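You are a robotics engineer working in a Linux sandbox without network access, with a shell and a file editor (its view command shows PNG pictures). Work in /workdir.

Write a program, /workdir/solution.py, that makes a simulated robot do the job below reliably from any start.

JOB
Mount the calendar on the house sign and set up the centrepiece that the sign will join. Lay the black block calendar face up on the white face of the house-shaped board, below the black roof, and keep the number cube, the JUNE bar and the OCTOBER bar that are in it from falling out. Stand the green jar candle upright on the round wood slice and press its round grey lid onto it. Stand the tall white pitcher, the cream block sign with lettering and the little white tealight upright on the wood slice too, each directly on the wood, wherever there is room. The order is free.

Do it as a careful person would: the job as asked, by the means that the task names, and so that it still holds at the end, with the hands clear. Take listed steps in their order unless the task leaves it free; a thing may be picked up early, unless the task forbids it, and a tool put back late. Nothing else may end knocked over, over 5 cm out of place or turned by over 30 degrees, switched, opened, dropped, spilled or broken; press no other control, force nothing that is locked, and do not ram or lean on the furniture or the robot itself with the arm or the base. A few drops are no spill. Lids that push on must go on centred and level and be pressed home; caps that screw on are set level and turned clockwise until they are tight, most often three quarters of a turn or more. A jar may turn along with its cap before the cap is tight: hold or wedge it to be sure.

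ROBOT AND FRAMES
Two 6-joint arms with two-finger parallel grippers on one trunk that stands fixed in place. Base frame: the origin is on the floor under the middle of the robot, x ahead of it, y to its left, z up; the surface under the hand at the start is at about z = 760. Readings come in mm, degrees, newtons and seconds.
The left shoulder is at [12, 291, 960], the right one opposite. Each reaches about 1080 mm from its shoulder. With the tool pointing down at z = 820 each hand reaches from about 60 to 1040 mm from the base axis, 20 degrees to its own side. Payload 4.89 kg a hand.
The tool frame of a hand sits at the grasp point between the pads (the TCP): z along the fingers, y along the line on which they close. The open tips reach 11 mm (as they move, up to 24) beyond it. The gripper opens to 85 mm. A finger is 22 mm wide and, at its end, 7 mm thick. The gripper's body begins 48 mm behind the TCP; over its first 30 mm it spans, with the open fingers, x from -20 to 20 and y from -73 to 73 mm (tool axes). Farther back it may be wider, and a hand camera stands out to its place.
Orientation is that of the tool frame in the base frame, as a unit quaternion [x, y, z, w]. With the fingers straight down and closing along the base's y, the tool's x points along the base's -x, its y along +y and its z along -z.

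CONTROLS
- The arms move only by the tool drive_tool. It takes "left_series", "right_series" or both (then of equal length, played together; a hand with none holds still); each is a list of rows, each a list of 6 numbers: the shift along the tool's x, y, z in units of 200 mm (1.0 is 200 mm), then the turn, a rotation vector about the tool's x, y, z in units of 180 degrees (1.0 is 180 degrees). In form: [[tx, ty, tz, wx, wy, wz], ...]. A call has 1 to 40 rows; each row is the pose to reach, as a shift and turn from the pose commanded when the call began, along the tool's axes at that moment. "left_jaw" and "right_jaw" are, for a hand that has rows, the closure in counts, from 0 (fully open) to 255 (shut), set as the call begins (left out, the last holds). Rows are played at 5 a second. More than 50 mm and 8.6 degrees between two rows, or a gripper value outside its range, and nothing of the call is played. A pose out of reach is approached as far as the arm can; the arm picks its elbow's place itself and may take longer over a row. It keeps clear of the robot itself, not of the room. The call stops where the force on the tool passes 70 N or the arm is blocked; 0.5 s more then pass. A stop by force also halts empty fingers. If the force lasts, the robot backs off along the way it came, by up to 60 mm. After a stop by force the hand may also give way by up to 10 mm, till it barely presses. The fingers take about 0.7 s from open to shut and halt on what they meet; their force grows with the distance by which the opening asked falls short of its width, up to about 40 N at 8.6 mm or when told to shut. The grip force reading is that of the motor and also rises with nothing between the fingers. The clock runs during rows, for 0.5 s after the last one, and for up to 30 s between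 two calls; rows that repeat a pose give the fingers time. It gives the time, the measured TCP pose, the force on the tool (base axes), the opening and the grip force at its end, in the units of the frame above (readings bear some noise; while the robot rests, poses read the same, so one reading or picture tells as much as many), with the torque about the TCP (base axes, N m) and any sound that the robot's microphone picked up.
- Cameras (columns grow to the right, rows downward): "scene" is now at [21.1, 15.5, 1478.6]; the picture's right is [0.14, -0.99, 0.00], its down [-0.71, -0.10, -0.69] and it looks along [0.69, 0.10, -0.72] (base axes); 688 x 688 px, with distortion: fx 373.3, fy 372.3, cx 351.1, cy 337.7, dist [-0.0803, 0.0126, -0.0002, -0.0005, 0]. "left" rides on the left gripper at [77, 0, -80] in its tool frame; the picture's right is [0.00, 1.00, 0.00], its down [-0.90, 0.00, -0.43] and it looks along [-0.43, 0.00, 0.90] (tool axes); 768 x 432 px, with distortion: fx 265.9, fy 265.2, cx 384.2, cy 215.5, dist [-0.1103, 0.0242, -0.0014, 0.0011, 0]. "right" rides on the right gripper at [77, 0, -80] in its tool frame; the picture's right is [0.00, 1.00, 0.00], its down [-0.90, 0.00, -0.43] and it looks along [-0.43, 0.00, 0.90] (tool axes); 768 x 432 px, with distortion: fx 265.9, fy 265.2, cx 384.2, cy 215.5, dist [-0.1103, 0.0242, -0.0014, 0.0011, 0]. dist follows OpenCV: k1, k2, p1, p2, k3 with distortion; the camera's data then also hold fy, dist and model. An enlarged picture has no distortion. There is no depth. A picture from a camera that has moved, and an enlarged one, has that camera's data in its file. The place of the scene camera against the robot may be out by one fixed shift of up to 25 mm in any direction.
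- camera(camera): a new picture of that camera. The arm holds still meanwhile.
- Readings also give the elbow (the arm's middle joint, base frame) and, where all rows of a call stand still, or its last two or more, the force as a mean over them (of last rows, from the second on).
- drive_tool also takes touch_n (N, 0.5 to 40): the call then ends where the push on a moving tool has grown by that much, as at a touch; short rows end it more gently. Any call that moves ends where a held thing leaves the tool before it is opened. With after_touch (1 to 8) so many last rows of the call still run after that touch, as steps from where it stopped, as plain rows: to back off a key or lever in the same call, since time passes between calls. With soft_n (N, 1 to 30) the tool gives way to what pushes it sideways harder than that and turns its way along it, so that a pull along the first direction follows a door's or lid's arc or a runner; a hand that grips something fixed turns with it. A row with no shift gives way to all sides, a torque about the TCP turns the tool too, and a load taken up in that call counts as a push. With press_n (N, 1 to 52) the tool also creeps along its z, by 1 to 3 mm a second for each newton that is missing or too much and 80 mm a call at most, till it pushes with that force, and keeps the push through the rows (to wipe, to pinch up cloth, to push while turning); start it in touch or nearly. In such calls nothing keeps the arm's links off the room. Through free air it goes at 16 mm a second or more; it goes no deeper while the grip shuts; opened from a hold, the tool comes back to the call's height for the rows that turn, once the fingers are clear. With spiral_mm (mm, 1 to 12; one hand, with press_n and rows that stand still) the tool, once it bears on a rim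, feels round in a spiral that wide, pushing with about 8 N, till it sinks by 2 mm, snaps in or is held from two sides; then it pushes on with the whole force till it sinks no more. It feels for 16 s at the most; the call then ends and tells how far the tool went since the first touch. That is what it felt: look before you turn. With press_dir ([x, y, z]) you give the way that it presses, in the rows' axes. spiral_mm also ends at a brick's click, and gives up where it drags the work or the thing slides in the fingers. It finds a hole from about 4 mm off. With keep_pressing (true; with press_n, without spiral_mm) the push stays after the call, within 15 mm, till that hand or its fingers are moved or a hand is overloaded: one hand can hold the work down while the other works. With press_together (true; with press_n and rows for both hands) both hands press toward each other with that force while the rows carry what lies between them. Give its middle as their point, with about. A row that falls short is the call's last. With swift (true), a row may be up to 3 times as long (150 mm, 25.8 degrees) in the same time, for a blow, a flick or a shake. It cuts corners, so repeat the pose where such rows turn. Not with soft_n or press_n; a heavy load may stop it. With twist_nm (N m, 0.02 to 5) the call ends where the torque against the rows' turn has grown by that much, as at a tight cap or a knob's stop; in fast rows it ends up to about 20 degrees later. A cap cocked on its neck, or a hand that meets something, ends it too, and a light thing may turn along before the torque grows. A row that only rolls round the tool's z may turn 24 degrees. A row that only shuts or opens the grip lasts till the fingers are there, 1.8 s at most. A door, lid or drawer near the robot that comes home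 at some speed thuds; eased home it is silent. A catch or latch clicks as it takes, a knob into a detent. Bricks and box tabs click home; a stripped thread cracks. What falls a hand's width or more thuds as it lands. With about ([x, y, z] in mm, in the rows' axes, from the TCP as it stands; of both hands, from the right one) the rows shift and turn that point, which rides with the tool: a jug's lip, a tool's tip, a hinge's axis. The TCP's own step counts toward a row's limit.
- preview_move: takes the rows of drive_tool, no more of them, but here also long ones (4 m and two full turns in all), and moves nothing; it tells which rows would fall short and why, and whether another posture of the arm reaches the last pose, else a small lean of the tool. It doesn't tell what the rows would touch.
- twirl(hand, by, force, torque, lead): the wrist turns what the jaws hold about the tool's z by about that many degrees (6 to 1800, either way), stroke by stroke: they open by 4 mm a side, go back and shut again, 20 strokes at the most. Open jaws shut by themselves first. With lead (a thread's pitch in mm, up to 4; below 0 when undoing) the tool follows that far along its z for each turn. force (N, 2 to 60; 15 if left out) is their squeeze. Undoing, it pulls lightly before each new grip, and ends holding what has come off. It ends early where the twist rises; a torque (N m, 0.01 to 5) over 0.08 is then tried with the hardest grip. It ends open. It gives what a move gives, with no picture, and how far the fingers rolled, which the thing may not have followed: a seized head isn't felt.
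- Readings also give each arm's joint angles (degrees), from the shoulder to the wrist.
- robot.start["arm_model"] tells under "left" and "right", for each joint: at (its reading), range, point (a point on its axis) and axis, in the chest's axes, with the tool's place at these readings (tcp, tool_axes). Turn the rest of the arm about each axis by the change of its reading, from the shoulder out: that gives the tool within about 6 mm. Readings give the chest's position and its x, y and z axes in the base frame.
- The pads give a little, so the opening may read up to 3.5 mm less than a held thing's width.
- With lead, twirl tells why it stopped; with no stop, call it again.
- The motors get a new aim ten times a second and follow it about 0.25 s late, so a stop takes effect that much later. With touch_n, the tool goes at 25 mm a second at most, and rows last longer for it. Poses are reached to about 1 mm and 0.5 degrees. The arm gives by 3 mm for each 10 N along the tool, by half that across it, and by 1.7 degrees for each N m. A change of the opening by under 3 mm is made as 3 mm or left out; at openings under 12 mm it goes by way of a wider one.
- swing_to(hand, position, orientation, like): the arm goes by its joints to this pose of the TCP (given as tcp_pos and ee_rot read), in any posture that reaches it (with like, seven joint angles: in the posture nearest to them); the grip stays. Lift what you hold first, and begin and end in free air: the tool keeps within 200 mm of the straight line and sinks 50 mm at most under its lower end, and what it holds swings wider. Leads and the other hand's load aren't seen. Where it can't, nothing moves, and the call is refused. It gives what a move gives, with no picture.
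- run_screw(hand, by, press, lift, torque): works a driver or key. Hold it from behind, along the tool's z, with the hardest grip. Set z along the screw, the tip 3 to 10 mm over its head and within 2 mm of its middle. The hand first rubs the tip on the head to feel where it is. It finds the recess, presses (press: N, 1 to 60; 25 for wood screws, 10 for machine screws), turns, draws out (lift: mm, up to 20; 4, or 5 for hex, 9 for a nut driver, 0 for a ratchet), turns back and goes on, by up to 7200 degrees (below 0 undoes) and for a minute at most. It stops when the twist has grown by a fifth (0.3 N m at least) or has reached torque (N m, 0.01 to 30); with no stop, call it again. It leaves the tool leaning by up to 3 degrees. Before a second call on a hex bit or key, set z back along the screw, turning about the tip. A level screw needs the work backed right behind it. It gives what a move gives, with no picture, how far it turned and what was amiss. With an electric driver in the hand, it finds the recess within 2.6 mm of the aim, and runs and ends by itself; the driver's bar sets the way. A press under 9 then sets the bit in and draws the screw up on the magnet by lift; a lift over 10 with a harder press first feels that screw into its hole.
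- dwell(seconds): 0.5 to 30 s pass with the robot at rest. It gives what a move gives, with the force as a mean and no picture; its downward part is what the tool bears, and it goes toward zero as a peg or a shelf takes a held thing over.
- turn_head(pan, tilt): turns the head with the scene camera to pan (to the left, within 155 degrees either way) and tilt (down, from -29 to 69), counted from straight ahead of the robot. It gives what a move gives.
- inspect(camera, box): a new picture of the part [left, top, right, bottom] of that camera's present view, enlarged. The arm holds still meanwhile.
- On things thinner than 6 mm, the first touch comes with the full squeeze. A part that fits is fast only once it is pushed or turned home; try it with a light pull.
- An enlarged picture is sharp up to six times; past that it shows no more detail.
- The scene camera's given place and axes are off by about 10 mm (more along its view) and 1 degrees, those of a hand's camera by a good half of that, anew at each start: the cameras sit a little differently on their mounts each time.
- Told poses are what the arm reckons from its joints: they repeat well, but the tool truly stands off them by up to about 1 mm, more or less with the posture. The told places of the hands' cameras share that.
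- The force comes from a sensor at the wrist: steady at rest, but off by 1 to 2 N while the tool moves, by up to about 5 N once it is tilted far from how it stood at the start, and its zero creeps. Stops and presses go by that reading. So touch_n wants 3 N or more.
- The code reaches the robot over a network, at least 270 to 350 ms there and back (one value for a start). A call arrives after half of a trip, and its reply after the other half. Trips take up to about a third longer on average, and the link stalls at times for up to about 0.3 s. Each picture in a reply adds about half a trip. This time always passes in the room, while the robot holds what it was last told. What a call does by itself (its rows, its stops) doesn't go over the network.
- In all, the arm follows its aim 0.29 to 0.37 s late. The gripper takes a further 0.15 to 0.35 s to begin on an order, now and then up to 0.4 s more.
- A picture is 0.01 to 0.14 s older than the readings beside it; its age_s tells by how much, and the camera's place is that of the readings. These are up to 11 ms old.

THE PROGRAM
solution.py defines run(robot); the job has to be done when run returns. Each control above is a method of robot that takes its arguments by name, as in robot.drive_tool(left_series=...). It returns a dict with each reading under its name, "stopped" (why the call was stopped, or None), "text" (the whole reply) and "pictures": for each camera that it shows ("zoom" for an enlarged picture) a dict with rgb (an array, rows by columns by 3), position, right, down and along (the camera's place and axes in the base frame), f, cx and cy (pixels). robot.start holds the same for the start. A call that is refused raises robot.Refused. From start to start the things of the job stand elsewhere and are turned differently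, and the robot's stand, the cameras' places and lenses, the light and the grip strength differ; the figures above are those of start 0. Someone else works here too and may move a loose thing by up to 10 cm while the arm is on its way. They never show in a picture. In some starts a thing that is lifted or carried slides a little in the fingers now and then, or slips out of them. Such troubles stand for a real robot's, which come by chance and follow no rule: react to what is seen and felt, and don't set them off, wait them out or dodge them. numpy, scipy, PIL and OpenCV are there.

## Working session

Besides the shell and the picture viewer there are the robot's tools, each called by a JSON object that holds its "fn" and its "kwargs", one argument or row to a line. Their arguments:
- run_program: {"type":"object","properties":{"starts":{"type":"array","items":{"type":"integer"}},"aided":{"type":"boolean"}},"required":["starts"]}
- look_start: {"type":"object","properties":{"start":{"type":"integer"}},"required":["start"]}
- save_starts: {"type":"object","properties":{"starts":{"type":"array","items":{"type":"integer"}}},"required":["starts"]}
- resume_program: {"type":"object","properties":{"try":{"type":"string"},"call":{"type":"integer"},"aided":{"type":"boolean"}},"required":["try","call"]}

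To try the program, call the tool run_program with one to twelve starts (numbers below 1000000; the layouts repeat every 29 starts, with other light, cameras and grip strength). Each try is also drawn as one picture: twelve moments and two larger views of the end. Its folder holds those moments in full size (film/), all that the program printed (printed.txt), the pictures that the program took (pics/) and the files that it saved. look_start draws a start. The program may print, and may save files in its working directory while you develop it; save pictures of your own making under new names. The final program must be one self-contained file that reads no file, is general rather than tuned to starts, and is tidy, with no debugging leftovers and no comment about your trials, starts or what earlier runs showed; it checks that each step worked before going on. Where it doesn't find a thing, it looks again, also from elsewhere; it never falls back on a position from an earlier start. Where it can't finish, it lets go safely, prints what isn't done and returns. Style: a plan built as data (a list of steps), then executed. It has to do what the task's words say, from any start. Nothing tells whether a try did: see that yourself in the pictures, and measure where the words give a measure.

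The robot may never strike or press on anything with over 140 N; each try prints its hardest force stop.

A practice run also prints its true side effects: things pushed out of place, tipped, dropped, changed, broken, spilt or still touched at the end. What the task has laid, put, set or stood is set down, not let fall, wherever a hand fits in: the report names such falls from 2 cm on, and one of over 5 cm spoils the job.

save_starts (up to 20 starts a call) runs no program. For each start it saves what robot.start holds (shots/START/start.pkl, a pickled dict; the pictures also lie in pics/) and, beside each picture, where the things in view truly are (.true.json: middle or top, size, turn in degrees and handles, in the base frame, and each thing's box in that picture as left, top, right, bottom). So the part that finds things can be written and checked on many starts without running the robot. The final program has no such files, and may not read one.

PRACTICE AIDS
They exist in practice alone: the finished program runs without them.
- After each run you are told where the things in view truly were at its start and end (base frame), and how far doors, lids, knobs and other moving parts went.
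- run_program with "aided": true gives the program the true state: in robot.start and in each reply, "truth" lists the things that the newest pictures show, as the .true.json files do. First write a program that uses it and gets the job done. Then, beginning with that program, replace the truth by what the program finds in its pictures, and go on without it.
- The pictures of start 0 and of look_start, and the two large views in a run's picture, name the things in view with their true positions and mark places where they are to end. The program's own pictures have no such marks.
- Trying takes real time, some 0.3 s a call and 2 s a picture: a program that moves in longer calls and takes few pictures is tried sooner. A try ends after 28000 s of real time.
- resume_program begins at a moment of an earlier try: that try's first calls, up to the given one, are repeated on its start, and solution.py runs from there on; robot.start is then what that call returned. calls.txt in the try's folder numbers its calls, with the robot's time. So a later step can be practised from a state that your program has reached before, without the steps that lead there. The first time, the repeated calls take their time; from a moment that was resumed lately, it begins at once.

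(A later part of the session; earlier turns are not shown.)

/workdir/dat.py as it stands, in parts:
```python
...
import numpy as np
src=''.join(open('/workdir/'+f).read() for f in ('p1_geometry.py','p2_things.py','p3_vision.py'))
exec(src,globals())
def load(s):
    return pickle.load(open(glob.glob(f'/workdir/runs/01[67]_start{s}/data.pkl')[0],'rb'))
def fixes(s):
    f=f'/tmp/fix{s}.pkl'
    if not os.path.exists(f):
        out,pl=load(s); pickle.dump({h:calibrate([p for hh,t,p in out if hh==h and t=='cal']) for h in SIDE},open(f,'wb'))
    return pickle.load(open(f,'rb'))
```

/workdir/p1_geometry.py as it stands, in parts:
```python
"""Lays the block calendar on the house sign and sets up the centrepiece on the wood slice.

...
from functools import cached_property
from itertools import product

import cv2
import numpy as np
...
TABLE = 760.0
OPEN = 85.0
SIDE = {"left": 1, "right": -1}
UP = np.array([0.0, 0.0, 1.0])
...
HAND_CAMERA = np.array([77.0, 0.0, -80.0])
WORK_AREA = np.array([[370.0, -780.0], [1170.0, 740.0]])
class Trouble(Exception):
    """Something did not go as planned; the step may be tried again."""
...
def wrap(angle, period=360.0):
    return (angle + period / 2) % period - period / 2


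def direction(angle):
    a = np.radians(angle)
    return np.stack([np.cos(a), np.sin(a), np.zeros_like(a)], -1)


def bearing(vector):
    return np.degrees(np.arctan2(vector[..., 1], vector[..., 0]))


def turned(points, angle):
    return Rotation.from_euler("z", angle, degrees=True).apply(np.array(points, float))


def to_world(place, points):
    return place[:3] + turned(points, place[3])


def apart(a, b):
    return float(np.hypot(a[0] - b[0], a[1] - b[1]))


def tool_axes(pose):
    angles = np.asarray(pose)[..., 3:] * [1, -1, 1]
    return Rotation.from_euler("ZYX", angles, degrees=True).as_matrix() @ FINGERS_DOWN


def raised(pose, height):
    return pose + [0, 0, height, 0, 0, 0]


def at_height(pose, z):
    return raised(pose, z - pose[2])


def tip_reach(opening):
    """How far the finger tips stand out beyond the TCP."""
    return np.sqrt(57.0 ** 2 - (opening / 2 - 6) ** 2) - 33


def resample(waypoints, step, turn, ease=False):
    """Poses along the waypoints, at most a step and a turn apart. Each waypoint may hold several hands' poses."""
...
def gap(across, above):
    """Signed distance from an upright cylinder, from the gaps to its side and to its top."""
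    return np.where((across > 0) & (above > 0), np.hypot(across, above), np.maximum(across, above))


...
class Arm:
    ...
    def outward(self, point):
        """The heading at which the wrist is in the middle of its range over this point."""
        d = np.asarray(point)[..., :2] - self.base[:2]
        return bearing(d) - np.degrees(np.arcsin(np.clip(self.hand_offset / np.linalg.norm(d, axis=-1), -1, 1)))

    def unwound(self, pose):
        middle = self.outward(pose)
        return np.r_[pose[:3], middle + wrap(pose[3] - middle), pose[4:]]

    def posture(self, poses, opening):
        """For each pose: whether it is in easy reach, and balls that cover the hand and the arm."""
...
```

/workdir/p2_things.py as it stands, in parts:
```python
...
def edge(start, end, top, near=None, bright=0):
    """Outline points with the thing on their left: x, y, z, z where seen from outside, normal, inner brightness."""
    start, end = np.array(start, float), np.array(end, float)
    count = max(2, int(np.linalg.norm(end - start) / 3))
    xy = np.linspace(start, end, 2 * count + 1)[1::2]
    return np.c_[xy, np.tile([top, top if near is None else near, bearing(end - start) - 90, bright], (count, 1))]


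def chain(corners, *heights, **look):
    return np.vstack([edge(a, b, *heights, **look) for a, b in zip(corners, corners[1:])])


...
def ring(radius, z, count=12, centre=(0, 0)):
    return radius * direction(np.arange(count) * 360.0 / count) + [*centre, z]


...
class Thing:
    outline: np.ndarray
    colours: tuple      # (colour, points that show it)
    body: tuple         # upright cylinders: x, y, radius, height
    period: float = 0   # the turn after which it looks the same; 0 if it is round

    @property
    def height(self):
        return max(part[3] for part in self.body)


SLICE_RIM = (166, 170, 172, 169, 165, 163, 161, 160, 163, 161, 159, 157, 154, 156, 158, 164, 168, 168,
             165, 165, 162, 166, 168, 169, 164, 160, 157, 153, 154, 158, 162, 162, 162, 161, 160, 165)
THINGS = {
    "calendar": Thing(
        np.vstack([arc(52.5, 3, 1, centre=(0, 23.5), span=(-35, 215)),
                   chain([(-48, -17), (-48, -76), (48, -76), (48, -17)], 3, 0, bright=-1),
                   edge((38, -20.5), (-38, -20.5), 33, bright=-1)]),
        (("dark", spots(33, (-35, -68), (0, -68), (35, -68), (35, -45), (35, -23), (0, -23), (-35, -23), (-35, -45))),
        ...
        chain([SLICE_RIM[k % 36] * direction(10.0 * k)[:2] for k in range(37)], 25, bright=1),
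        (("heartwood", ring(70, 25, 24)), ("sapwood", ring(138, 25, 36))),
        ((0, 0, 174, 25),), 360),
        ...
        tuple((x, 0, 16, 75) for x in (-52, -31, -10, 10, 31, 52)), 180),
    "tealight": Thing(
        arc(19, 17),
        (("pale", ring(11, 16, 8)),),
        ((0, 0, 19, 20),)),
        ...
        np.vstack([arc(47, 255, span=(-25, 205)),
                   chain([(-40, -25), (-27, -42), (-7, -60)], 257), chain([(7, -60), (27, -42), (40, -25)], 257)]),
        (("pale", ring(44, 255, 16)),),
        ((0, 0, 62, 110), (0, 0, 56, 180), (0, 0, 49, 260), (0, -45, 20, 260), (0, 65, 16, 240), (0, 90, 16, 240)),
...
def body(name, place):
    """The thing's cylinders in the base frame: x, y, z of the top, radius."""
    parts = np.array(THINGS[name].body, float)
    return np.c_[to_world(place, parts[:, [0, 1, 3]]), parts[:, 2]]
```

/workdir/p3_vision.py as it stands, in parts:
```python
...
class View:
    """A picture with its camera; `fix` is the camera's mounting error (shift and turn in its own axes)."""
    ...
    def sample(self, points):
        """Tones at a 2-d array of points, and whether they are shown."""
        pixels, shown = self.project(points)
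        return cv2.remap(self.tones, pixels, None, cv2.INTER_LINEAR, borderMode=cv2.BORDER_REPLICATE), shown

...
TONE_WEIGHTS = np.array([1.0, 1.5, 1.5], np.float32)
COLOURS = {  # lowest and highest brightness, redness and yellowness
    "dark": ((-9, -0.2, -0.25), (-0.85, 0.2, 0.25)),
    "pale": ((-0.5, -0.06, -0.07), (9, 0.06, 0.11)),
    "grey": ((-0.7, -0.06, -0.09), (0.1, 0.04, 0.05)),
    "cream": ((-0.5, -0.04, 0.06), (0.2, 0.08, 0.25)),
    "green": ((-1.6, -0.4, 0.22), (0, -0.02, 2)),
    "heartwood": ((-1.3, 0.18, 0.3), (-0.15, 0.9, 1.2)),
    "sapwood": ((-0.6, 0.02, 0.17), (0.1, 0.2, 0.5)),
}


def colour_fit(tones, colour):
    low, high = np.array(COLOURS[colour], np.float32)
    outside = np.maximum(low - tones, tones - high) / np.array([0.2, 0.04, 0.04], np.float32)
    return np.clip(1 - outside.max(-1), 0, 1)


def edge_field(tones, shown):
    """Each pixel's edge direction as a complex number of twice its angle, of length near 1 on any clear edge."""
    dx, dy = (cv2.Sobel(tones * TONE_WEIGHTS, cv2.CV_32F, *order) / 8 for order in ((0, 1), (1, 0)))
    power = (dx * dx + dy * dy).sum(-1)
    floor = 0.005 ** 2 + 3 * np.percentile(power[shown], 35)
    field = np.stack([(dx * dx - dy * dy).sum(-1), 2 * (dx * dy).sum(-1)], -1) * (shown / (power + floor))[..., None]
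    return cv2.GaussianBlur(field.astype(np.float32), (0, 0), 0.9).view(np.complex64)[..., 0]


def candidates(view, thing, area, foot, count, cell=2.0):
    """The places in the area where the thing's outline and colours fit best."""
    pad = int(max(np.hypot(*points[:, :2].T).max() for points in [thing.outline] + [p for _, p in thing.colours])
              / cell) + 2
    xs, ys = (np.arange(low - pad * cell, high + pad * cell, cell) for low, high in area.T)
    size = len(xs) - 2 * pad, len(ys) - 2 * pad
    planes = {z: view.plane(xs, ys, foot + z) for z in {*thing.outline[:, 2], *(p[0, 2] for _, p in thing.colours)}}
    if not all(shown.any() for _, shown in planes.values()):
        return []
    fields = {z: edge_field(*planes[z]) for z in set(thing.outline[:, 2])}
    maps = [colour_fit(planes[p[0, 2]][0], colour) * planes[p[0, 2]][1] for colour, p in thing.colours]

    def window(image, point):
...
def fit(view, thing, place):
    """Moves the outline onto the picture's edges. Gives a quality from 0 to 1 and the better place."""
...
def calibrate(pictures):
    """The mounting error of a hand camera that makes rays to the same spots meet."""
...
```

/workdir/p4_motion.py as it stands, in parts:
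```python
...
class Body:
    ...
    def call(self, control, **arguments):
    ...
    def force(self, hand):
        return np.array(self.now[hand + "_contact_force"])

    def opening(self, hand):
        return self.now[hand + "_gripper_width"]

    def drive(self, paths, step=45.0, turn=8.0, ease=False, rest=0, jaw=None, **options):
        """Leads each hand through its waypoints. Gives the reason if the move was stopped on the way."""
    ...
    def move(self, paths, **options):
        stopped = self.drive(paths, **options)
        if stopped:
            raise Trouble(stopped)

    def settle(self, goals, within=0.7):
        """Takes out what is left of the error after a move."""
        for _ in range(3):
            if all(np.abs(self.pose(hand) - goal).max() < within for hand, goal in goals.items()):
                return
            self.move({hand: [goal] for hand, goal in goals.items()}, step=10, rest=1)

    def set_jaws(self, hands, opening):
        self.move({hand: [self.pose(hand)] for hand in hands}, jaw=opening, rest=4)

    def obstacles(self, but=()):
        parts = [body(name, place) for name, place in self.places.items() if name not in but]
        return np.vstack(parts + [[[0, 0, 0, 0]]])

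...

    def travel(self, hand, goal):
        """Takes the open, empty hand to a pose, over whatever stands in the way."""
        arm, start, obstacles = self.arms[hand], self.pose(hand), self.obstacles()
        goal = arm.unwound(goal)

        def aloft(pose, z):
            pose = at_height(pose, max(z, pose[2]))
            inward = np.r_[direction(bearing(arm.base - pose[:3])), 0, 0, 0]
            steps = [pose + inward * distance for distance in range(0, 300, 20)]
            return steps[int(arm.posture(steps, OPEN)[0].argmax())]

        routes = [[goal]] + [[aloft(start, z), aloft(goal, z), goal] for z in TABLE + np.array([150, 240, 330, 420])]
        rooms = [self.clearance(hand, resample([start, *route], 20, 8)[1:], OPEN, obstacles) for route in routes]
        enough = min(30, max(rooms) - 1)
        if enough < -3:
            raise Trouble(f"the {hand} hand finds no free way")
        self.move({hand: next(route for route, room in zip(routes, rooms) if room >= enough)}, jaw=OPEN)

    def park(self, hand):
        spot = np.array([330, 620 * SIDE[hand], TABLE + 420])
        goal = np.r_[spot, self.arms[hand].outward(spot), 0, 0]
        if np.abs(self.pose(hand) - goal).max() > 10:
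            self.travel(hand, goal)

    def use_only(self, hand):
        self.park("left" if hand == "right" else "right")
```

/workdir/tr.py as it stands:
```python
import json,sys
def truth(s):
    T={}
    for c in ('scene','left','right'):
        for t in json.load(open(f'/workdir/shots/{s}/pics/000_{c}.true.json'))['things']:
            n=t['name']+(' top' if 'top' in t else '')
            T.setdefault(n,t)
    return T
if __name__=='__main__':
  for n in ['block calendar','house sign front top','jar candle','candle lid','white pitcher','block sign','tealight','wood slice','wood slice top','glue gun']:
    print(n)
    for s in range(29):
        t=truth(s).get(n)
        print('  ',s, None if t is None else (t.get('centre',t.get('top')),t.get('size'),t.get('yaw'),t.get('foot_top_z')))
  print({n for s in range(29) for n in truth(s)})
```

View /tmp/m.png

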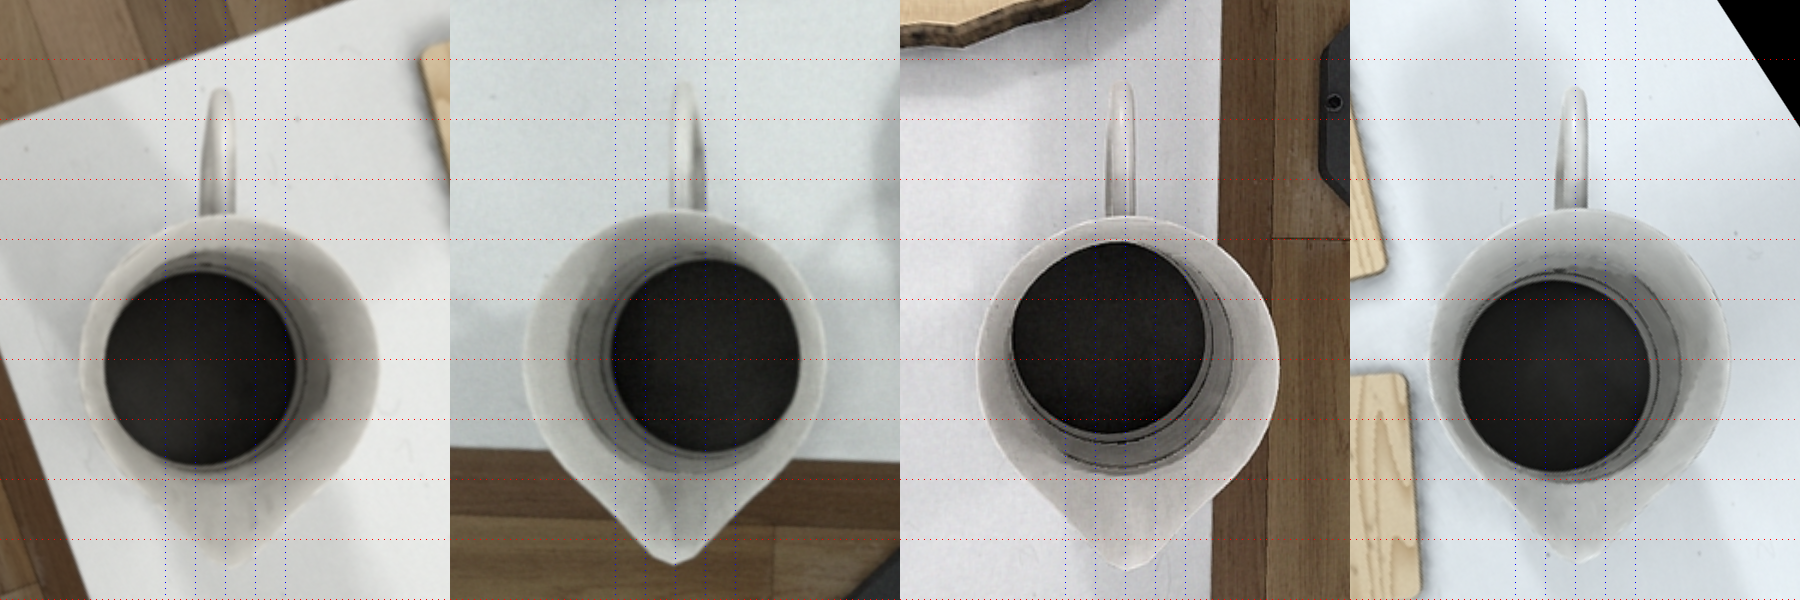

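```bash
cd /workdir; python3 - <<'E'
s=open('p2_things.py').read()
s=s.replace('''(("heartwood", ring(70, 25, 24)), ("sapwood", ring(138, 25, 36))),''','''(("sapwood", ring(146, 25, 36)),),''')
s=s.replace('''(("pale", ring(11, 16, 8)),),''','''(("wax", ring(11, 16, 8)),),''')
s=s.replace('''chain([(7, -60), (27, -42), (40, -25)], 257)]),
        (("pale", ring(44, 255, 16)),),''','''chain([(7, -60), (27, -42), (40, -25)], 257),
                   edge((6, 64), (6, 94), 205), edge((-6, 94), (-6, 64), 205)]),
        (("enamel", ring(44, 255, 16)),),''')
s=s.replace('''    @property
    def height(self):
        return max(part[3] for part in self.body)
''','''    @property
    def height(self):
        return max(part[3] for part in self.body)

    @property
    def radius(self):
        return np.hypot(*self.outline[:, :2].T).max()
''')
s=s.replace('''    return np.c_[to_world(place, parts[:, [0, 1, 3]]), parts[:, 2]]
''','''    return np.c_[to_world(place, parts[:, [0, 1, 3]]), parts[:, 2]]


def spare_room(name, place, obstacles):
    parts = body(name, place)
    across = np.linalg.norm(parts[:, None, :2] - obstacles[:, :2], axis=-1) - obstacles[:, 3] - parts[:, 3:]
    return float(gap(across, place[2] - obstacles[:, 2]).min())


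@dataclass(frozen=True)
class Grip:
    pose: tuple      # of the hand, in the thing's own frame
    wide: float      # the opening to go in and out with
    squeeze: float   # the opening asked for
    width: float     # what lies between the pads

    def pose_at(self, place):
        return np.r_[to_world(place, self.pose[:3]), place[3] + self.pose[3], self.pose[4:]]

    def place_of(self, pose):
        yaw = pose[3] - self.pose[3]
        return np.r_[pose[:3] - turned(self.pose[:3], yaw), yaw]


def pinch(x, y, tips, heading, tilt, wide, squeeze, width):
    """The grip with the ends of the pads on both sides of (x, y) and their lowest corner at the height `tips`."""
    reach, (cos, sin, _) = tip_reach(width), direction(float(tilt))
    tcp = [x, y, tips + reach * cos + 11 * abs(sin)] - direction(float(heading)) * (reach - 10) * sin
    return Grip((*tcp, heading, tilt, 0), wide, squeeze, width)


GRIPS = {
    "calendar": [pinch(0, -46, 9, heading, tilt, wide, 0, width)
                 for heading, wide, width in ((0, 72, 51), (180, 72, 51), (90, OPEN, 76), (-90, OPEN, 76))
                 for tilt in (-40, -30, -20, 0, 10, 20, 25, 30, 35, 40)],
    "jar": [pinch(0, 48 * side, 65.5, 0, 0, 30, 0, 5) for side in (-1, 1)],
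    "sign": [pinch(0, 0, 35, heading, tilt, 50, 0, 25) for heading in (0, 180) for tilt in (0, 15)],
    "tealight": [pinch(0, 0, 4, 0, tilt, 54, 32, 38) for tilt in (0, 15, 30)],
    "pitcher": [Grip((45 * side, 0, 245, 90 * way, 0, 6 * side * way), 40, 0, 7)
                for side, way in product((-1, 1), repeat=2)],
}
''')
open('p2_things.py','w').write(s)

s=open('p3_vision.py').read()
a=s.index('COLOURS = {'); b=s.index('def edge_field')
s=s[:a]+'''COLOURS = {  # lowest and highest brightness, redness and yellowness
    "dark": ((-9, -0.2, -0.25), (-0.85, 0.2, 0.25)),
    "pale": ((-0.5, -0.06, -0.07), (9, 0.06, 0.11)),
    "grey": ((-0.7, -0.05, -0.06), (0.1, -0.005, -0.005)),
    "wax": ((-0.5, 0.0, 0.01), (9, 0.035, 0.05)),
    "enamel": ((-0.6, 0.005, 0.025), (9, 0.045, 0.07)),
    "cream": ((-0.5, 0.015, 0.062), (9, 0.065, 0.15)),
    "green": ((-1.6, -0.4, 0.22), (0, -0.02, 2)),
    "sapwood": ((-0.8, 0.07, 0.18), (0.1, 0.2, 0.4)),
}


def colour_fit(tones, colour):
    low, high = np.array(COLOURS[colour], np.float32)
    outside = np.maximum(low - tones, tones - high) / np.array([0.2, 0.025, 0.025], np.float32)
    return np.clip(1 - outside.max(-1), 0, 1)


'''+s[b:]
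s=s.replace('''    pad = int(max(np.hypot(*points[:, :2].T).max() for points in [thing.outline] + [p for _, p in thing.colours])
              / cell) + 2
''','''    pad = int(thing.radius / cell) + 2
''')
open('p3_vision.py','w').write(s)

s=open('p1_geometry.py').read()
s=s.replace('''def tip_reach(''','''def backed(pose, distance):
    """The pose drawn back along the fingers."""
    return pose - np.r_[distance * tool_axes(pose)[:, 2], 0, 0, 0]


def tip_reach(''')
s=s.replace("from itertools import product\n","from itertools import product\nfrom typing import Callable\n")
open('p1_geometry.py','w').write(s)

s=open('p4_motion.py').read()
a=s.index('    def obstacles('); b=s.index('    def travel(')
s=s[:a]+'''    def obstacles(self, but=None, above=TABLE):
        parts = np.vstack([np.zeros(4)] + [body(name, place) for name, place in self.places.items() if name != but])
        return parts[(parts[:, 2] > above + 4) | (parts[:, 3] == 0)]

    def clearance(self, hand, waypoints, opening, obstacles, floor=TABLE):
        """The least room that hand and arm have along the waypoints; very negative if out of reach."""
        reached, centres, radii = self.arms[hand].posture(resample(np.atleast_2d(waypoints), 20, 8), opening)
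        if not reached.all():
            return -999.0
        across = np.linalg.norm(centres[..., None, :2] - obstacles[:, :2], axis=-1) - obstacles[:, 3]
        room = (gap(across, centres[..., 2:] - obstacles[:, 2]) - radii[:, None]).min()
        return float(min(room, (centres[:, 8:, 2] - radii[8:]).min() - floor))

'''+s[b:]
open('p4_motion.py','w').write(s)
E
cat > p5_finding.py <<'E'
# ---------------------------------------------------------------- finding

FAR_BOX, NEAR_BOX = [158, 0, 610, 254], [200, 70, 568, 330]
CALIBRATION_VIEWS = (  # spot on the table (left hand's side), distance, heading from straight out, tilt
    (680, 0, 430, 80, -7), (800, 80, 520, 45, 15), (750, 40, 450, 0, 10), (500, 110, 460, 0, -22),
    (580, 60, 520, -35, -7), (620, 80, 440, -85, -18), (760, 100, 440, -60, 12))
FAINT, SURE = 0.2, 0.4
LID_SEAT = 85.0


def aimed(target, distance, heading, tilt):
    """The hand pose that has the target in the middle of the far box."""
    sight = tool_axes([0, 0, 0, heading, tilt, 0]) @ (HAND_CAMERA + distance * np.array([-0.122, 0, 0.993]))
    return np.r_[target - sight, heading, tilt, 0]


class Finder(Body):
    """Keeps `places` up to date by looking."""

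    def __init__(self, robot):
        super().__init__(robot)
        self.fixes, self.last_view, self.overview = {}, {}, []

    def picture(self, camera, box):
        return self.call("inspect", camera=camera, box=box)["pictures"]["zoom"]

    def view(self, hand, box):
        return View(self.picture(hand, box), self.fixes.get(hand, np.zeros(6)))

    def calibrated(self, hand):
        return hand in self.fixes

    def calibrate_camera(self, hand):
        self.move({each: [at_height(self.pose(each), max(self.pose(each)[2], TABLE + 360))] for each in SIDE})
        self.use_only(hand)
        pictures = []
        for x, y, distance, heading, tilt in CALIBRATION_VIEWS:
            target = np.array([x, y * SIDE[hand], TABLE])
            self.travel(hand, aimed(target, distance, self.arms[hand].outward(target) + heading * SIDE[hand], tilt))
            pictures.append(self.picture(hand, FAR_BOX))
        self.fixes[hand] = calibrate(pictures)

    def look_round(self):
        """Views of the whole table from the head."""
        self.park_both()
        scene, views = self.robot.start["pictures"]["scene"], []
        box = [float(scene[middle] + side * 0.46 * scene["f"]) for side in (-1, 1) for middle in ("cx", "cy")]
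        for pan in (-34, 34, 0):
            self.call("turn_head", pan=pan, tilt=43)
            views.append(View(self.picture("scene", box), on_hand=False))
        return views

    def supports(self, name):
        """What the thing could stand on, lowest first: x, y, z of its foot there, radius."""
        found = [[0, 0, TABLE, np.inf]]
        if name not in ("house", "slice"):
            for other in (other for other in ("house", "slice") if other in self.places):
                found.append(body(other, self.places[other])[0] - [0, 0, 0, 15])
        if name == "lid" and "jar" in self.places:
            found.append(np.r_[self.places["jar"][:3] + LID_SEAT * UP, 30])
        return np.array(found)

    def locate(self, view, name, near):
        """How well the thing is seen near this place, and where."""
        thing, supports, found = THINGS[name], self.supports(name), [(0.0, near)]
        area = near[:2] + np.array([[-140], [140]])
        for *_, foot, _ in (s for s in supports if apart(s, near) < s[3] + 200):
            for score, place in candidates(view, thing, area, foot, 3):
                quality, place = fit(view, thing, place)
                if foot == max(s[2] for s in supports if apart(s, place) < s[3]):
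                    found.append((score * quality, place))
        return max(found, key=lambda entry: entry[0])

    def viewpoint(self, name, near):
        """A hand and its pose to see the place from, as nearly from above as reach and room allow."""
        thing, obstacles = THINGS[name], self.obstacles()
        target = near[:3] + thing.height * UP
        hands = sorted(SIDE, key=lambda hand: apart(self.arms[hand].base, target))
        for tilt, further, hand, turn in product((-7, 3, 13, 23, 33, 43), (0, 80, 160), hands, (0, 45, -45)):
            pose = aimed(target, max(260, 2.4 * thing.radius) + further, self.arms[hand].outward(target) + turn, tilt)
            if self.clearance(hand, pose, OPEN, obstacles) > 30:
                return hand, pose
        return None, None

    def look(self, name, near):
        """Looks for the thing near a place, and again from over it where it lies off to one side."""
        for _ in range(3):
            hand, pose = self.viewpoint(name, near)
            if hand is None:
                return False
            self.use_only(hand)
            self.travel(hand, pose)
            view = self.view(hand, FAR_BOX)
            match, place = self.locate(view, name, near)
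            if match < FAINT or apart(place, near) < 50:
                if match > SURE:
                    self.places[name], self.last_view[name] = place, view
                return match > SURE
            near = place
        return False

    def guesses(self, name):
        """Where the thing was last, then what the head camera suggests, then the whole table bit by bit."""
        if name in self.places:
            yield self.places[name]
            self.overview = []
        for _ in range(2):
            self.overview = self.overview or self.look_round()
            found = [entry for view, support in product(self.overview, self.supports(name))
                     for entry in candidates(view, THINGS[name], WORK_AREA, support[2], 3, cell=3.0)]
            tried = []
            for _, place in sorted(found, key=lambda entry: -entry[0]):
                if len(tried) < 3 and all(apart(place, other) > 80 for other in tried):
                    tried.append(place)
                    yield place
            self.overview = []
        for x, y in product((500, 730, 960), range(-600, 601, 240)):
            yield np.array([x, y, TABLE, 0.0])

    def find(self, name):
        if name == "jar" and self.lid_is_on():
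            name = "lid"
        if not any(self.look(name, near) for near in self.guesses(name)):
            raise Trouble(f"the {name} is not to be seen")

    def known(self, name):
        return name in self.places

    def lid_is_on(self):
        return self.known("lid") and self.known("jar") and self.places["lid"][2] == self.places["jar"][2] + LID_SEAT

    def check_again(self, hand, name, place):
        """A last look from over the thing. Gives its place, unless it is no longer there."""
        quality, seen = fit(self.view(hand, NEAR_BOX), THINGS[name], place)
        if quality < 0.55 or apart(seen, place) > 5:
            raise Trouble(f"the {name} is no longer where it was")
        return seen


E
cat > p6_handling.py <<'E'
# ---------------------------------------------------------------- handling

HOVER = 100.0
ROOMY = 20.0
ANY_YAW = tuple(range(0, 360, 15))
PINCH_OPENING, PINCH_TILT, PINCH_HEIGHT, PINCH_SPREAD, PINCH_FORCE = 40.0, 10.0, 26.0, 60.0, 19.0


class Worker(Finder):
    """Picks things up and sets them down."""

    def __init__(self, robot):
        super().__init__(robot)
        self.blocked = []

    def goals(self, support, spot, yaws):
        """Places on the support; the spot is in its own frame on the house and in the base's axes on the slice."""
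        origin = self.places[support] + [0, 0, THINGS[support].body[0][3], 0]
        origin[3] *= support == "house"
        return [np.r_[to_world(origin, [*spot, 0]), origin[3] + yaw] for yaw in yaws]

    def is_put(self, name, support, spot, yaws, within):
        self.find(support)
        self.find(name)
        place = self.places[name]
        return any(apart(place, goal) < within and place[2] == goal[2]
                   and abs(wrap(place[3] - goal[3])) * bool(THINGS[name].period) < within
                   for goal in self.goals(support, spot, yaws))

    def put(self, name, support, spot, yaws, _):
        """Takes the thing to its goal; where no grip serves both ends, to the slice first, to take it anew."""
        place = self.places[name]
        starts = [place] if THINGS[name].period else [np.r_[place[:3], yaw] for yaw in ANY_YAW]
        picks, puts = self.stances(name, starts, True), self.stances(name, self.goals(support, spot, yaws))
        way = self.best_way(name, picks, puts)
        if way is None and self.known("slice") and support != "slice":
            stages = [stage for stage in self.goals("slice", (40, 0), ANY_YAW)
                      if self.stances(name, [stage], among=puts)]
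            way = self.best_way(name, picks, self.stances(name, stages, among=picks))
        if way is None:
            raise Trouble(f"there is no way to take the {name} to the {support}")
        self.transfer(name, *way)

    def stances(self, name, places, picking=False, among=None):
        """For each hand and grip, the poses that hold the thing at these places with room, each with its cost."""
        found = {}
        for place in places:
            obstacles = self.obstacles(name, place[2])
            spare = ROOMY if picking else spare_room(name, place, obstacles)
            for hand, grip in product(SIDE, GRIPS[name]) if among is None else among:
                pose = self.arms[hand].unwound(grip.pose_at(place))
                room = min(spare, self.clearance(hand, [pose, backed(pose, HOVER)], grip.wide, obstacles, place[2]))
                if room > 3:
                    cost = max(0, ROOMY - room) + abs(pose[4]) / 5 + max(0, 15 - grip.wide + grip.width) / 2
                    cost += abs(pose[3] - self.arms[hand].outward(pose)) / 40 + apart(pose, self.arms[hand].base) / 100
                    cost += self.clutter(name, pose, grip) if picking else 0
                    found.setdefault((hand, grip), []).append((cost, pose))
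        return found

    def clutter(self, name, pose, grip):
        """The cost of finger tips that come down low where the picture shows edges, or where they were blocked."""
        cost = 15 * sum(apart(pose, other) < 15 and abs(wrap(pose[3] - other[3], 180)) < 25 for other in self.blocked)
        if name == "tealight":
            foot = np.r_[self.places[name][:3], pose[3]]
            for side in (-1, 1):
                tip = [[(x, side * (grip.wide / 2 + y), 4) for x in range(-15, 16)] for y in range(14)]
                tones, _ = self.last_view[name].sample(np.array([to_world(foot, row) for row in tip]))
                cost += 200 * np.hypot(*np.gradient(tones[..., 0])).mean()
        return cost

    def best_way(self, name, picks, puts):
        pairs = [(pick_cost + put_cost + abs(pick[3] - put[3]) / 40, hand, grip, pick, put)
                 for hand, grip in picks if (hand, grip) in puts
                 for (pick_cost, pick), (put_cost, put) in product(picks[hand, grip], puts[hand, grip])]
        pairs = sorted(pairs, key=lambda pair: pair[0])[:12]
        obstacles = self.obstacles(name)
        for height, (_, hand, grip, pick, put), bend in product((45, 70, 110, 140), pairs, (0, 60, -60, 120, -120)):
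            middle = (pick + put) / 2 + np.r_[bend * direction(bearing(put - pick) + 90), 0, 0, 0]
            route = [at_height(pose, TABLE + height + grip.pose[2]) for pose in (pick, middle, put)]
            if self.clearance(hand, route, grip.width, obstacles) > 10 and all(
                    spare_room(name, grip.place_of(pose), obstacles) > 10 for pose in resample(route, 15, 10)):
                return hand, grip, pick, route, put
        return None

    def transfer(self, name, hand, grip, pick, route, put):
        self.use_only(hand)
        self.travel(hand, backed(pick, HOVER))
        pick = self.arms[hand].unwound(grip.pose_at(self.check_again(hand, name, grip.place_of(pick))))
        route[0] = at_height(pick, route[0][2])
        try:
            self.take(name, hand, grip, pick)
            self.carry(name, hand, grip, route, put)
        finally:
            self.set_jaws([hand], grip.wide)
            self.move({hand: [backed(self.pose(hand), HOVER)]}, step=20)

    def holding(self, hand, grip):
        return max(2.0, grip.width - 5) < self.opening(hand) < grip.width + 4

    def take(self, name, hand, grip, pick):
        self.move({hand: [backed(pick, 55)]}, step=15, rest=3, jaw=grip.wide)
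        self.settle({hand: backed(pick, 55)})
        if self.drive({hand: [pick]}, step=4, touch_n=4):
            self.blocked.append(pick)
            raise Trouble(f"the fingers met something on their way to the {name}")
        self.settle({hand: pick})
        self.set_jaws([hand], grip.squeeze)
        if not self.holding(hand, grip):
            raise Trouble(f"the fingers closed to {self.opening(hand):.0f} mm, not on the {name}")

    def carry(self, name, hand, grip, route, put):
        """Carries the thing low and slowly and sets it down; takes it back if it cannot be set down at the goal."""
        unloaded = self.force(hand)[2]
        try:
            self.move({hand: route[:1]}, step=12, ease=True)
            self.move({hand: route[1:]}, step=24, turn=6, ease=True)
            self.settle({hand: route[-1]})
            self.set_down(hand, grip, unloaded)
            if not -8 < self.pose(hand)[2] - put[2] < 18:
                raise Trouble(f"the {name} came to rest at the wrong height")
        except Trouble:
            if self.holding(hand, grip):
                self.move({hand: [at_height(self.pose(hand), route[0][2]), route[1], route[0]]}, step=20, turn=5)
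                self.set_down(hand, grip, unloaded)
            raise
        finally:
            self.places[name] = self.resting(name, grip.place_of(self.pose(hand)))

    def set_down(self, hand, grip, unloaded):
        weight = float(np.clip(unloaded - self.force(hand)[2], 0, 8))
        lowest = at_height(self.pose(hand), TABLE + grip.pose[2] - 4)
        self.drive({hand: [lowest]}, step=2, touch_n=3 + 0.7 * weight)

    def resting(self, name, place):
        return np.r_[place[:2], max(s[2] for s in self.supports(name) if apart(s, place) < s[3]), place[3]]

    # The lid is wider than the gripper opens: four finger tips, two of each hand, hold it by its edge.

    def pinch_poses(self, centre, axis, spread):
        return {hand: self.arms[hand].unwound(np.r_[centre + side * spread * direction(axis),
                                                    axis - 90 - 90 * side, PINCH_TILT, 0])
                for hand, side in SIDE.items()}

    def pinch_axis(self, centres):
        """The direction between the two hands that leaves them most room at all these places."""
        def room(axis):
            return min(ROOMY, *(self.clearance(hand, [pose, raised(pose, HOVER)], PINCH_OPENING, self.obstacles("lid"))
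                                for centre in centres for spread in (PINCH_SPREAD + 14,)
                                for hand, pose in self.pinch_poses(centre, axis, spread).items()))
        axis = max(np.arange(30.0, 151, 10), key=lambda axis: room(axis) - abs(axis - 90) / 10)
        if room(axis) < 2:
            raise Trouble("there is no room for two hands round the lid")
        return axis

    def pinch_middle(self):
        return (self.pose("left") + self.pose("right"))[:3] / 2

    def pinch_spread(self):
        return apart(self.pose("left"), self.pose("right")) / 2

    def shift_pinch(self, centre, axis, closer=0.0, **options):
        goals = self.pinch_poses(centre, axis, self.pinch_spread() - closer)
        self.move({hand: [np.r_[goal[:3], self.pose(hand)[3:]]] for hand, goal in goals.items()}, **options)

    def squeeze(self, centre, axis, zero):
        """Brings the hands level with each other round the centre and makes them push with the pinch force."""
        for _ in range(8):
            push = (self.force("left") - self.force("right") - zero) @ direction(axis) / 2
            level = abs(self.pose("left")[2] - self.pose("right")[2]) < 1
            if abs(push - PINCH_FORCE) < 4 and level and np.abs(self.pinch_middle() - centre).max() < 0.8:
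                return
            if self.pinch_spread() < PINCH_SPREAD - 4:
                break
            self.shift_pinch(centre, axis, np.clip(0.1 * (PINCH_FORCE - push), -1.5, 1.5), step=3, rest=2)
        else:
            if push > PINCH_FORCE / 2:
                return
        raise Trouble("the lid is not between the fingers")

    def with_lid_pinched(self, tips, goal, action):
        """Closes both hands in on the lid's edge, `tips` over its foot, runs the action and lets go."""
        lid = self.places["lid"]
        centre = lid[:3] + (PINCH_HEIGHT + tips) * UP
        axis = self.pinch_axis([centre] if goal is None else [centre, goal])
        for hand in ("right", "left"):
            self.travel(hand, self.pinch_poses(centre + HOVER * UP, axis, PINCH_SPREAD + 25)[hand])
        centre[:2] = self.check_again("right", "lid", lid)[:2]
        try:
            above = self.pinch_poses(centre + 30 * UP, axis, PINCH_SPREAD + 14)
            self.move({hand: [pose] for hand, pose in above.items()}, step=15, rest=2, jaw=PINCH_OPENING)
            self.settle(above)
            self.shift_pinch(centre, axis, step=4, touch_n=4)
            self.settle(self.pinch_poses(centre, axis, PINCH_SPREAD + 14))
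            zero = self.force("left") - self.force("right")
            self.shift_pinch(centre, axis, 13, step=2, rest=2)
            self.squeeze(centre, axis, zero)
            action(centre, axis, zero)
        finally:
            self.shift_pinch(self.pinch_middle(), axis, -18, step=4)
            self.shift_pinch(self.pinch_middle() + HOVER * UP, axis, -10, step=20)

    def lid_is_laid(self):
        self.find("jar")
        self.find("lid")
        return self.lid_is_on()

    def lay_lid(self):
        if self.places["jar"][2] == TABLE:
            raise Trouble("the jar is not on the slice yet")
        seat = self.places["jar"][:3] + (LID_SEAT + PINCH_HEIGHT) * UP

        def carry(centre, axis, zero):
            above = seat + 16 * UP
            lifted = np.r_[centre[:2], above[2]]
            for point in (centre + 15 * UP, lifted, (lifted + above) / 2, above):
                self.shift_pinch(point, axis, step=14, ease=True, rest=2)
                self.places["lid"] = self.resting("lid", np.r_[point, 0])
                self.squeeze(point, axis, zero)
            hanging = (self.force("left") + self.force("right"))[2]
            for height in range(8, -5, -2):
                self.shift_pinch(seat + height * UP, axis, step=4, rest=2)
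                if (self.force("left") + self.force("right"))[2] - hanging > 3:
                    break

        self.with_lid_pinched(0, seat, carry)

    def lid_is_fast(self):
        return self.lid_fast and self.lid_is_on()

    def press_lid(self):
        """Presses the lid home with shut fingers. A lid that lies off the middle is first brought in line."""
        if not self.lid_is_laid():
            raise Trouble("the lid is not on the jar")
        if apart(self.places["lid"], self.places["jar"]) > 2.5:
            self.centre_lid()
        top = self.places["lid"][:3] + (THINGS["lid"].height + tip_reach(0)) * UP
        poses = [np.r_[top, self.arms["right"].outward(top) + turn, 0, 0] for turn in (0, 45, -45, 90, -90)]
        pose = max(poses, key=lambda p: min(ROOMY, self.clearance("right", p, 0, self.obstacles(above=top[2]))))
        self.use_only("right")
        self.travel("right", raised(pose, 60))
        try:
            self.move({"right": [raised(pose, 12)]}, step=10, rest=4, jaw=0)
            self.drive({"right": [raised(pose, -5)]}, step=2, touch_n=4)
            self.drive({"right": [self.pose("right")]}, rest=7, press_n=35)
        finally:
            self.move({"right": [raised(pose, HOVER)]}, step=20)
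        if not self.lid_fast:
            self.centre_lid()

    def centre_lid(self):
        """Finger tips that span both the lid's edge and the jar's wall push the two into line."""
        def note(*_):
            self.places["jar"][:2] = self.places["lid"][:2] = self.pinch_middle()[:2]

        self.with_lid_pinched(-10, None, note)


E
cat > p7_plan.py <<'E'
# ---------------------------------------------------------------- the plan

@dataclass(frozen=True)
class Step:
    what: str
    holds: Callable
    do: Callable
    arguments: tuple = ()


def put_step(what, name, support, spot, yaws=ANY_YAW, within=14):
    return Step(what, Worker.is_put, Worker.put, (name, support, spot, yaws, within))


PLAN = [
    *(Step(f"calibrate the {hand} hand's camera", Worker.calibrated, Worker.calibrate_camera, (hand,))
      for hand in SIDE),
    *(Step(f"find the {name}", Worker.known, Worker.find, (name,))
      for name in ("pitcher", "slice", "house", "calendar", "jar", "sign", "lid", "tealight")),
    put_step("lay the calendar on the house sign", "calendar", "house", (0, 3), (0,), within=5),
    put_step("stand the jar candle on the wood slice", "jar", "slice", (35, -72)),
    put_step("stand the block sign on the wood slice", "sign", "slice", (-82, 22), (-90, 90)),
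    put_step("stand the tealight on the wood slice", "tealight", "slice", (-65, -88)),
    Step("lay the lid on the jar", Worker.lid_is_laid, Worker.lay_lid),
    Step("press the lid home", Worker.lid_is_fast, Worker.press_lid),
    put_step("stand the pitcher on the wood slice", "pitcher", "slice", (35, 70)),
]
ROUNDS, TRIES = 3, 4


def carry_out(worker, step):
    """Checks the step and does it until it holds. Gives whether it holds and whether it had to be done."""
    for attempt in range(TRIES + 1):
        try:
            if step.holds(worker, *step.arguments):
                return True, attempt > 0
            if attempt < TRIES:
                step.do(worker, *step.arguments)
        except Trouble as trouble:
            print(f"{step.what}: {trouble}")
    return False, True


def run(robot):
    worker = Worker(robot)
    for _ in range(ROUNDS):
        results = [carry_out(worker, step) for step in PLAN]
        if not any(worked for _, worked in results):
            break
    try:
        worker.park_both()
    except Trouble as trouble:
        print(f"draw the hands back: {trouble}")
    undone = [step.what for step, (holds, _) in zip(PLAN, results) if not holds]
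    print("Not done: " + "; ".join(undone) if undone else "All done.")
E
cat >> p4_motion.py <<'E'
E
python3 - <<'E'
s=open('/workdir/p4_motion.py').read()
s=s.replace('''    def use_only(self, hand):''','''    def park_both(self):
        for hand in SIDE:
            self.park(hand)

    def use_only(self, hand):''')
open('/workdir/p4_motion.py','w').write(s)
E
cat > build.sh <<'E'
#!/bin/bash
# ./build.sh [extra dev file appended]
cd /workdir; cat p1_geometry.py p2_things.py p3_vision.py p4_motion.py p5_finding.py p6_handling.py p7_plan.py "$@" > solution.py
E
./build.sh; cat > /tmp/plan.py <<'E'
import sys,pickle,time,types
from solution import *
from tr import truth
N={'block calendar':'calendar','house sign front top':'house','wood slice top':'slice','jar candle':'jar','candle lid':'lid','block sign':'sign','tealight':'tealight','white pitcher':'pitcher'}
def world(s):
    T=truth(s); P={}
    for n,m in N.items():
        if n not in T: continue
        t=T[n]; c=np.r_[t.get('centre',t.get('top'))[:2],760.,t['yaw']]
        if m=='pitcher': c[:3]=to_world(c,[0,-19.5,0])
        P[m]=c
    P.setdefault('house',P['slice']+[345,-107,0,-12])
    return P
class Fake(Worker):
    def clutter(self,*a): return 0
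    def transfer(self,name,hand,grip,pick,route,put):
        self.places[name]=self.resting(name,grip.place_of(put)); self.log.append(f'{name[:3]}:{hand[0]} h{pick[3]:.0f}>{put[3]:.0f} t{pick[4]:.0f} z{route[0][2]-grip.pose[2]-760:.0f}'+(' w%d'%grip.width if name=='calendar' else ''))
def sim(s,P):
    w=Fake(types.SimpleNamespace(start=pickle.load(open(f'/workdir/shots/{s}/start.pkl','rb')))); w.places=P; w.log=[]
    for st in PLAN:
        try:
            if st.do==Worker.put:
                if st.arguments[0] not in P: w.log.append('?'+st.arguments[0]); continue
                w.put(*st.arguments)
                if st.arguments[0]=='calendar' and P['calendar'][2]>770: w.put(*st.arguments)
            if st.do==Worker.lay_lid:
                w.log.append('axis %d'%w.pinch_axis([P['lid'][:3]+26*UP,P['jar'][:3]+111*UP])); P['lid']=P['jar']+[0,0,85,0]
        except Trouble as e: w.log.append('!!! '+str(e))
    return w.log
if __name__=='__main__':
  for s in range(29):
    t0=time.time(); print(s,' | '.join(sim(s,world(s))),round(time.time()-t0,1))
E
python3 /tmp/plan.py
```

```text
0 cal:r h35>78 t30 z45 w51 | jar:r h-0>-0 t0 z45 | sig:r h-31>-90 t0 z45 | tea:r h45>-30 t0 z45 | axis 90 | pit:l h70>45 t0 z45 0.5
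1 cal:l h43>30 t20 z45 w51 | cal:r h30>78 t30 z45 w51 | jar:r h0>-0 t0 z45 | sig:r h22>90 t0 z45 | tea:r h60>-30 t0 z70 | axis 90 | pit:l h7>-30 t0 z45 0.9
2 cal:l h62>45 t25 z45 w51 | cal:r h45>78 t20 z45 w51 | jar:r h0>0 t0 z45 | sig:r h-33>90 t0 z45 | tea:r h0>-30 t0 z45 | axis 90 | pit:l h77>60 t0 z45 0.9
3 cal:l h11>0 t20 z45 w51 | cal:r h0>78 t20 z45 w51 | jar:r h0>-0 t0 z45 | sig:r h17>90 t0 z45 | tea:r h15>60 t15 z45 | axis 90 | pit:l h94>45 t0 z45 0.9
4 cal:r h46>78 t35 z45 w51 | jar:r h0>0 t0 z45 | sig:r h-43>-90 t0 z45 | tea:l h-15>-30 t0 z140 | axis 90 | pit:l h2>-0 t0 z45 0.7
5 cal:l h-24>-12 t10 z45 w76 | jar:r h0>0 t0 z45 | sig:r h23>90 t0 z45 | tea:r h60>-30 t0 z45 | axis 90 | pit:l h-1>-30 t0 z45 0.5
6 cal:r h2>-0 t25 z45 w51 | cal:r h90>-12 t20 z45 w76 | jar:r h0>0 t0 z45 | sig:r h42>90 t0 z45 | tea:r h-0>-30 t0 z110 | axis 90 | pit:l h-89>-45 t0 z45 0.8
7 cal:r h38>78 t25 z45 w51 | jar:r h15>15 t0 z45 | sig:r h-19>90 t0 z45 | tea:r h15>60 t15 z45 | axis 90 | pit:l h-10>-15 t0 z45 0.5
8 cal:r h82>-12 t20 z45 w76 | jar:r h0>-0 t0 z45 | sig:r h-82>-90 t0 z45 | tea:r h-30>-30 t0 z45 | axis 90 | pit:l h-0>-0 t0 z45 0.5
9 cal:l h60>-12 t20 z45 w76 | jar:r h0>-0 t0 z45 | sig:r h38>90 t0 z45 | tea:r h45>-30 t0 z45 | axis 90 | pit:l h81>45 t0 z45 0.5
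10 cal:r h6>-12 t30 z45 w76 | jar:r h-0>-0 t0 z45 | sig:r h-68>-90 t0 z45 | tea:r h0>-30 t0 z110 | axis 90 | pit:l h70>45 t0 z45 0.6
11 !!! there is no way to take the calendar to the house | jar:r h0>0 t0 z45 | sig:r h26>90 t0 z45 | tea:r h15>60 t15 z45 | axis 90 | pit:l h-89>-45 t0 z45 0.8
12 cal:l h-52>-12 t10 z45 w76 | jar:r h15>15 t0 z45 | sig:r h-63>-90 t0 z45 | tea:r h-0>-30 t0 z45 | axis 90 | pit:l h-18>-15 t0 z45 0.5
13 cal:l h14>15 t20 z45 w76 | cal:r h-75>78 t10 z45 w51 | jar:r h0>-0 t0 z45 | sig:r h-24>90 t0 z45 | tea:r h15>60 t15 z45 | axis 90 | pit:l h70>45 t0 z45 0.9Traceback (most recent call last):
  File "/tmp/plan.py", line 32, in <module>
    t0=time.time(); print(s,' | '.join(sim(s,world(s))),round(time.time()-t0,1))
                                       ~~~^^^^^^^^^^^^
  File "/tmp/plan.py", line 27, in sim
    w.log.append('axis %d'%w.pinch_axis([P['lid'][:3]+26*UP,P['jar'][:3]+111*UP])); P['lid']=P['jar']+[0,0,85,0]
                                         ~^^^^^^^
KeyError: 'lid'
```

```bash
cd /workdir; sed -i "s/    return P$/    P.setdefault('lid',P['slice']+[-110,-260,0,0]); return P/" /tmp/plan.py; cp /tmp/plan.py plan_sim.py; python3 /tmp/plan.py | tail -15; cat > /tmp/d.py <<'E'
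from plan_sim import *
s=int(sys.argv[1]); P=world(s); w=Fake(types.SimpleNamespace(start=pickle.load(open(f'/workdir/shots/{s}/start.pkl','rb')))); w.places=P; print(P)
for hand in SIDE:
    for g in GRIPS['calendar']:
        pose=w.arms[hand].unwound(g.pose_at(P['calendar'])); c=w.clearance(hand,[pose,backed(pose,100)],g.wide,w.obstacles('calendar'))
        if c>-900: print(hand,pose.round(),g.width,round(c))
E
python3 /tmp/d.py 11
```

```text
14 cal:l h-96>-12 t20 z45 w76 | jar:r h0>0 t0 z45 | sig:r h-23>90 t0 z45 | tea:r h15>60 t15 z45 | axis 90 | pit:l h0>-0 t0 z45 0.5
15 cal:l h-86>-15 t10 z45 w51 | cal:r h-15>78 t10 z45 w51 | jar:r h0>0 t0 z45 | sig:r h17>90 t0 z45 | tea:l h0>-30 t0 z140 | axis 90 | pit:l h-8>-30 t0 z45 1.3
16 cal:l h-96>-30 t0 z45 w51 | cal:r h-30>78 t0 z45 w51 | jar:r h-0>0 t0 z45 | sig:r h48>90 t0 z45 | tea:r h15>60 t15 z45 | axis 90 | pit:l h5>-0 t0 z45 1.4
17 cal:r h40>30 t20 z45 w51 | cal:r h30>-102 t0 z45 w51 | jar:r h-15>-15 t0 z45 | sig:r h-64>-90 t0 z45 | tea:r h45>-30 t0 z45 | axis 90 | pit:l h-84>-45 t0 z45 1.1
18 cal:r h35>30 t25 z45 w51 | cal:r h30>-102 t0 z45 w51 | jar:r h-15>-15 t0 z45 | sig:r h55>90 t0 z45 | tea:r h-15>-30 t0 z110 | axis 90 | pit:l h-6>-15 t0 z45 1.1
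19 !!! there is no way to take the calendar to the house | jar:r h-0>0 t0 z45 | sig:r h-16>90 t0 z45 | tea:r h-0>-30 t0 z110 | axis 90 | pit:l h-15>-30 t0 z45 0.8
20 cal:r h14>15 t30 z45 w76 | cal:r h-75>78 t0 z45 w51 | jar:r h-0>0 t0 z45 | sig:r h53>90 t0 z45 | tea:r h60>-30 t0 z70 | axis 90 | pit:l h19>15 t0 z45 1.0
21 cal:l h-34>-30 t10 z45 w51 | cal:r h-30>78 t0 z45 w51 | jar:r h-0>0 t0 z45 | sig:r h-16>90 t0 z45 | tea:r h-30>-30 t0 z110 | axis 90 | pit:l h19>-30 t0 z45 1.2
22 cal:l h7>-0 t20 z45 w51 | cal:r h-0>78 t10 z45 w51 | jar:r h-0>-0 t0 z45 | sig:r h49>90 t0 z45 | tea:r h15>60 t15 z45 | axis 90 | pit:l h86>45 t0 z45 0.9
23 cal:l h-9>-15 t20 z45 w51 | cal:r h-15>-102 t-20 z45 w51 | jar:r h30>30 t0 z45 | sig:r h13>90 t0 z45 | tea:r h15>60 t15 z45 | axis 90 | pit:l h14>-30 t0 z45 0.9
24 cal:r h85>78 t20 z45 w51 | jar:r h0>0 t0 z45 | sig:r h47>90 t0 z45 | tea:r h-30>-30 t0 z140 | axis 90 | pit:l h1>-30 t0 z45 0.7
25 cal:l h-2>-15 t10 z45 w51 | cal:r h165>78 t10 z45 w51 | jar:r h-15>-15 t0 z45 | sig:r h117>90 t0 z45 | tea:r h15>60 t15 z45 | axis 90 | pit:l h-1>-0 t0 z45 1.0
26 cal:l h-3>-12 t25 z45 w76 | jar:r h-0>0 t0 z45 | sig:r h94>90 t0 z45 | tea:r h45>-30 t0 z45 | axis 90 | pit:l h89>45 t0 z45 0.5
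27 cal:l h-91>-12 t10 z45 w76 | jar:r h15>15 t0 z45 | sig:r h-45>-90 t0 z45 | tea:l h-30>-30 t0 z110 | axis 90 | pit:l h74>45 t0 z45 0.6
28 cal:r h0>-12 t20 z45 w76 | jar:r h-0>0 t0 z45 | sig:r h88>90 t0 z45 | tea:r h15>60 t15 z45 | axis 90 | pit:l h77>45 t0 z45 0.5
{'calendar': array([906., 130., 760., 164.]), 'house': array([ 965.,  -87.,  760., -102.]), 'slice': array([620.,  20., 760., -90.]), 'jar': array([ 659., -272.,  760.,   22.]), 'lid': array([ 510., -240.,  760.,  -90.]), 'sign': array([ 571., -423.,  760.,   26.]), 'tealight': array([ 782., -197.,  760.,   34.]), 'pitcher': array([ 648.65967807,  349.49703006,  760.        , -179.        ])}
left [919. 174. 790. -16.   0.   0.] 51 -10
left [917. 175. 791. -16.  10.   0.] 51 -20
left [915. 175. 792. -16.  20.   0.] 51 -41
left [914. 175. 792. -16.  25.   0.] 51 -52
left [914. 176. 792. -16.  30.   0.] 51 -67
left [913. 176. 792. -16.  35.   0.] 51 -81
left [912. 176. 792. -16.  40.   0.] 51 -87
left [ 918.  173.  786. -106.  -20.    0.] 76 -13
left [ 919.  174.  783. -106.    0.    0.] 76 -15
left [ 919.  175.  785. -106.   10.    0.] 76 -14
left [ 919.  176.  786. -106.   20.    0.] 76 -15
left [919. 176. 786.  74. -20.   0.] 76 -15
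left [919. 174. 783.  74.   0.   0.] 76 -15
left [918. 174. 785.  74.  10.   0.] 76 -13
left [918. 173. 786.  74.  20.   0.] 76 -13
left [918. 173. 786.  74.  25.   0.] 76 -9
```

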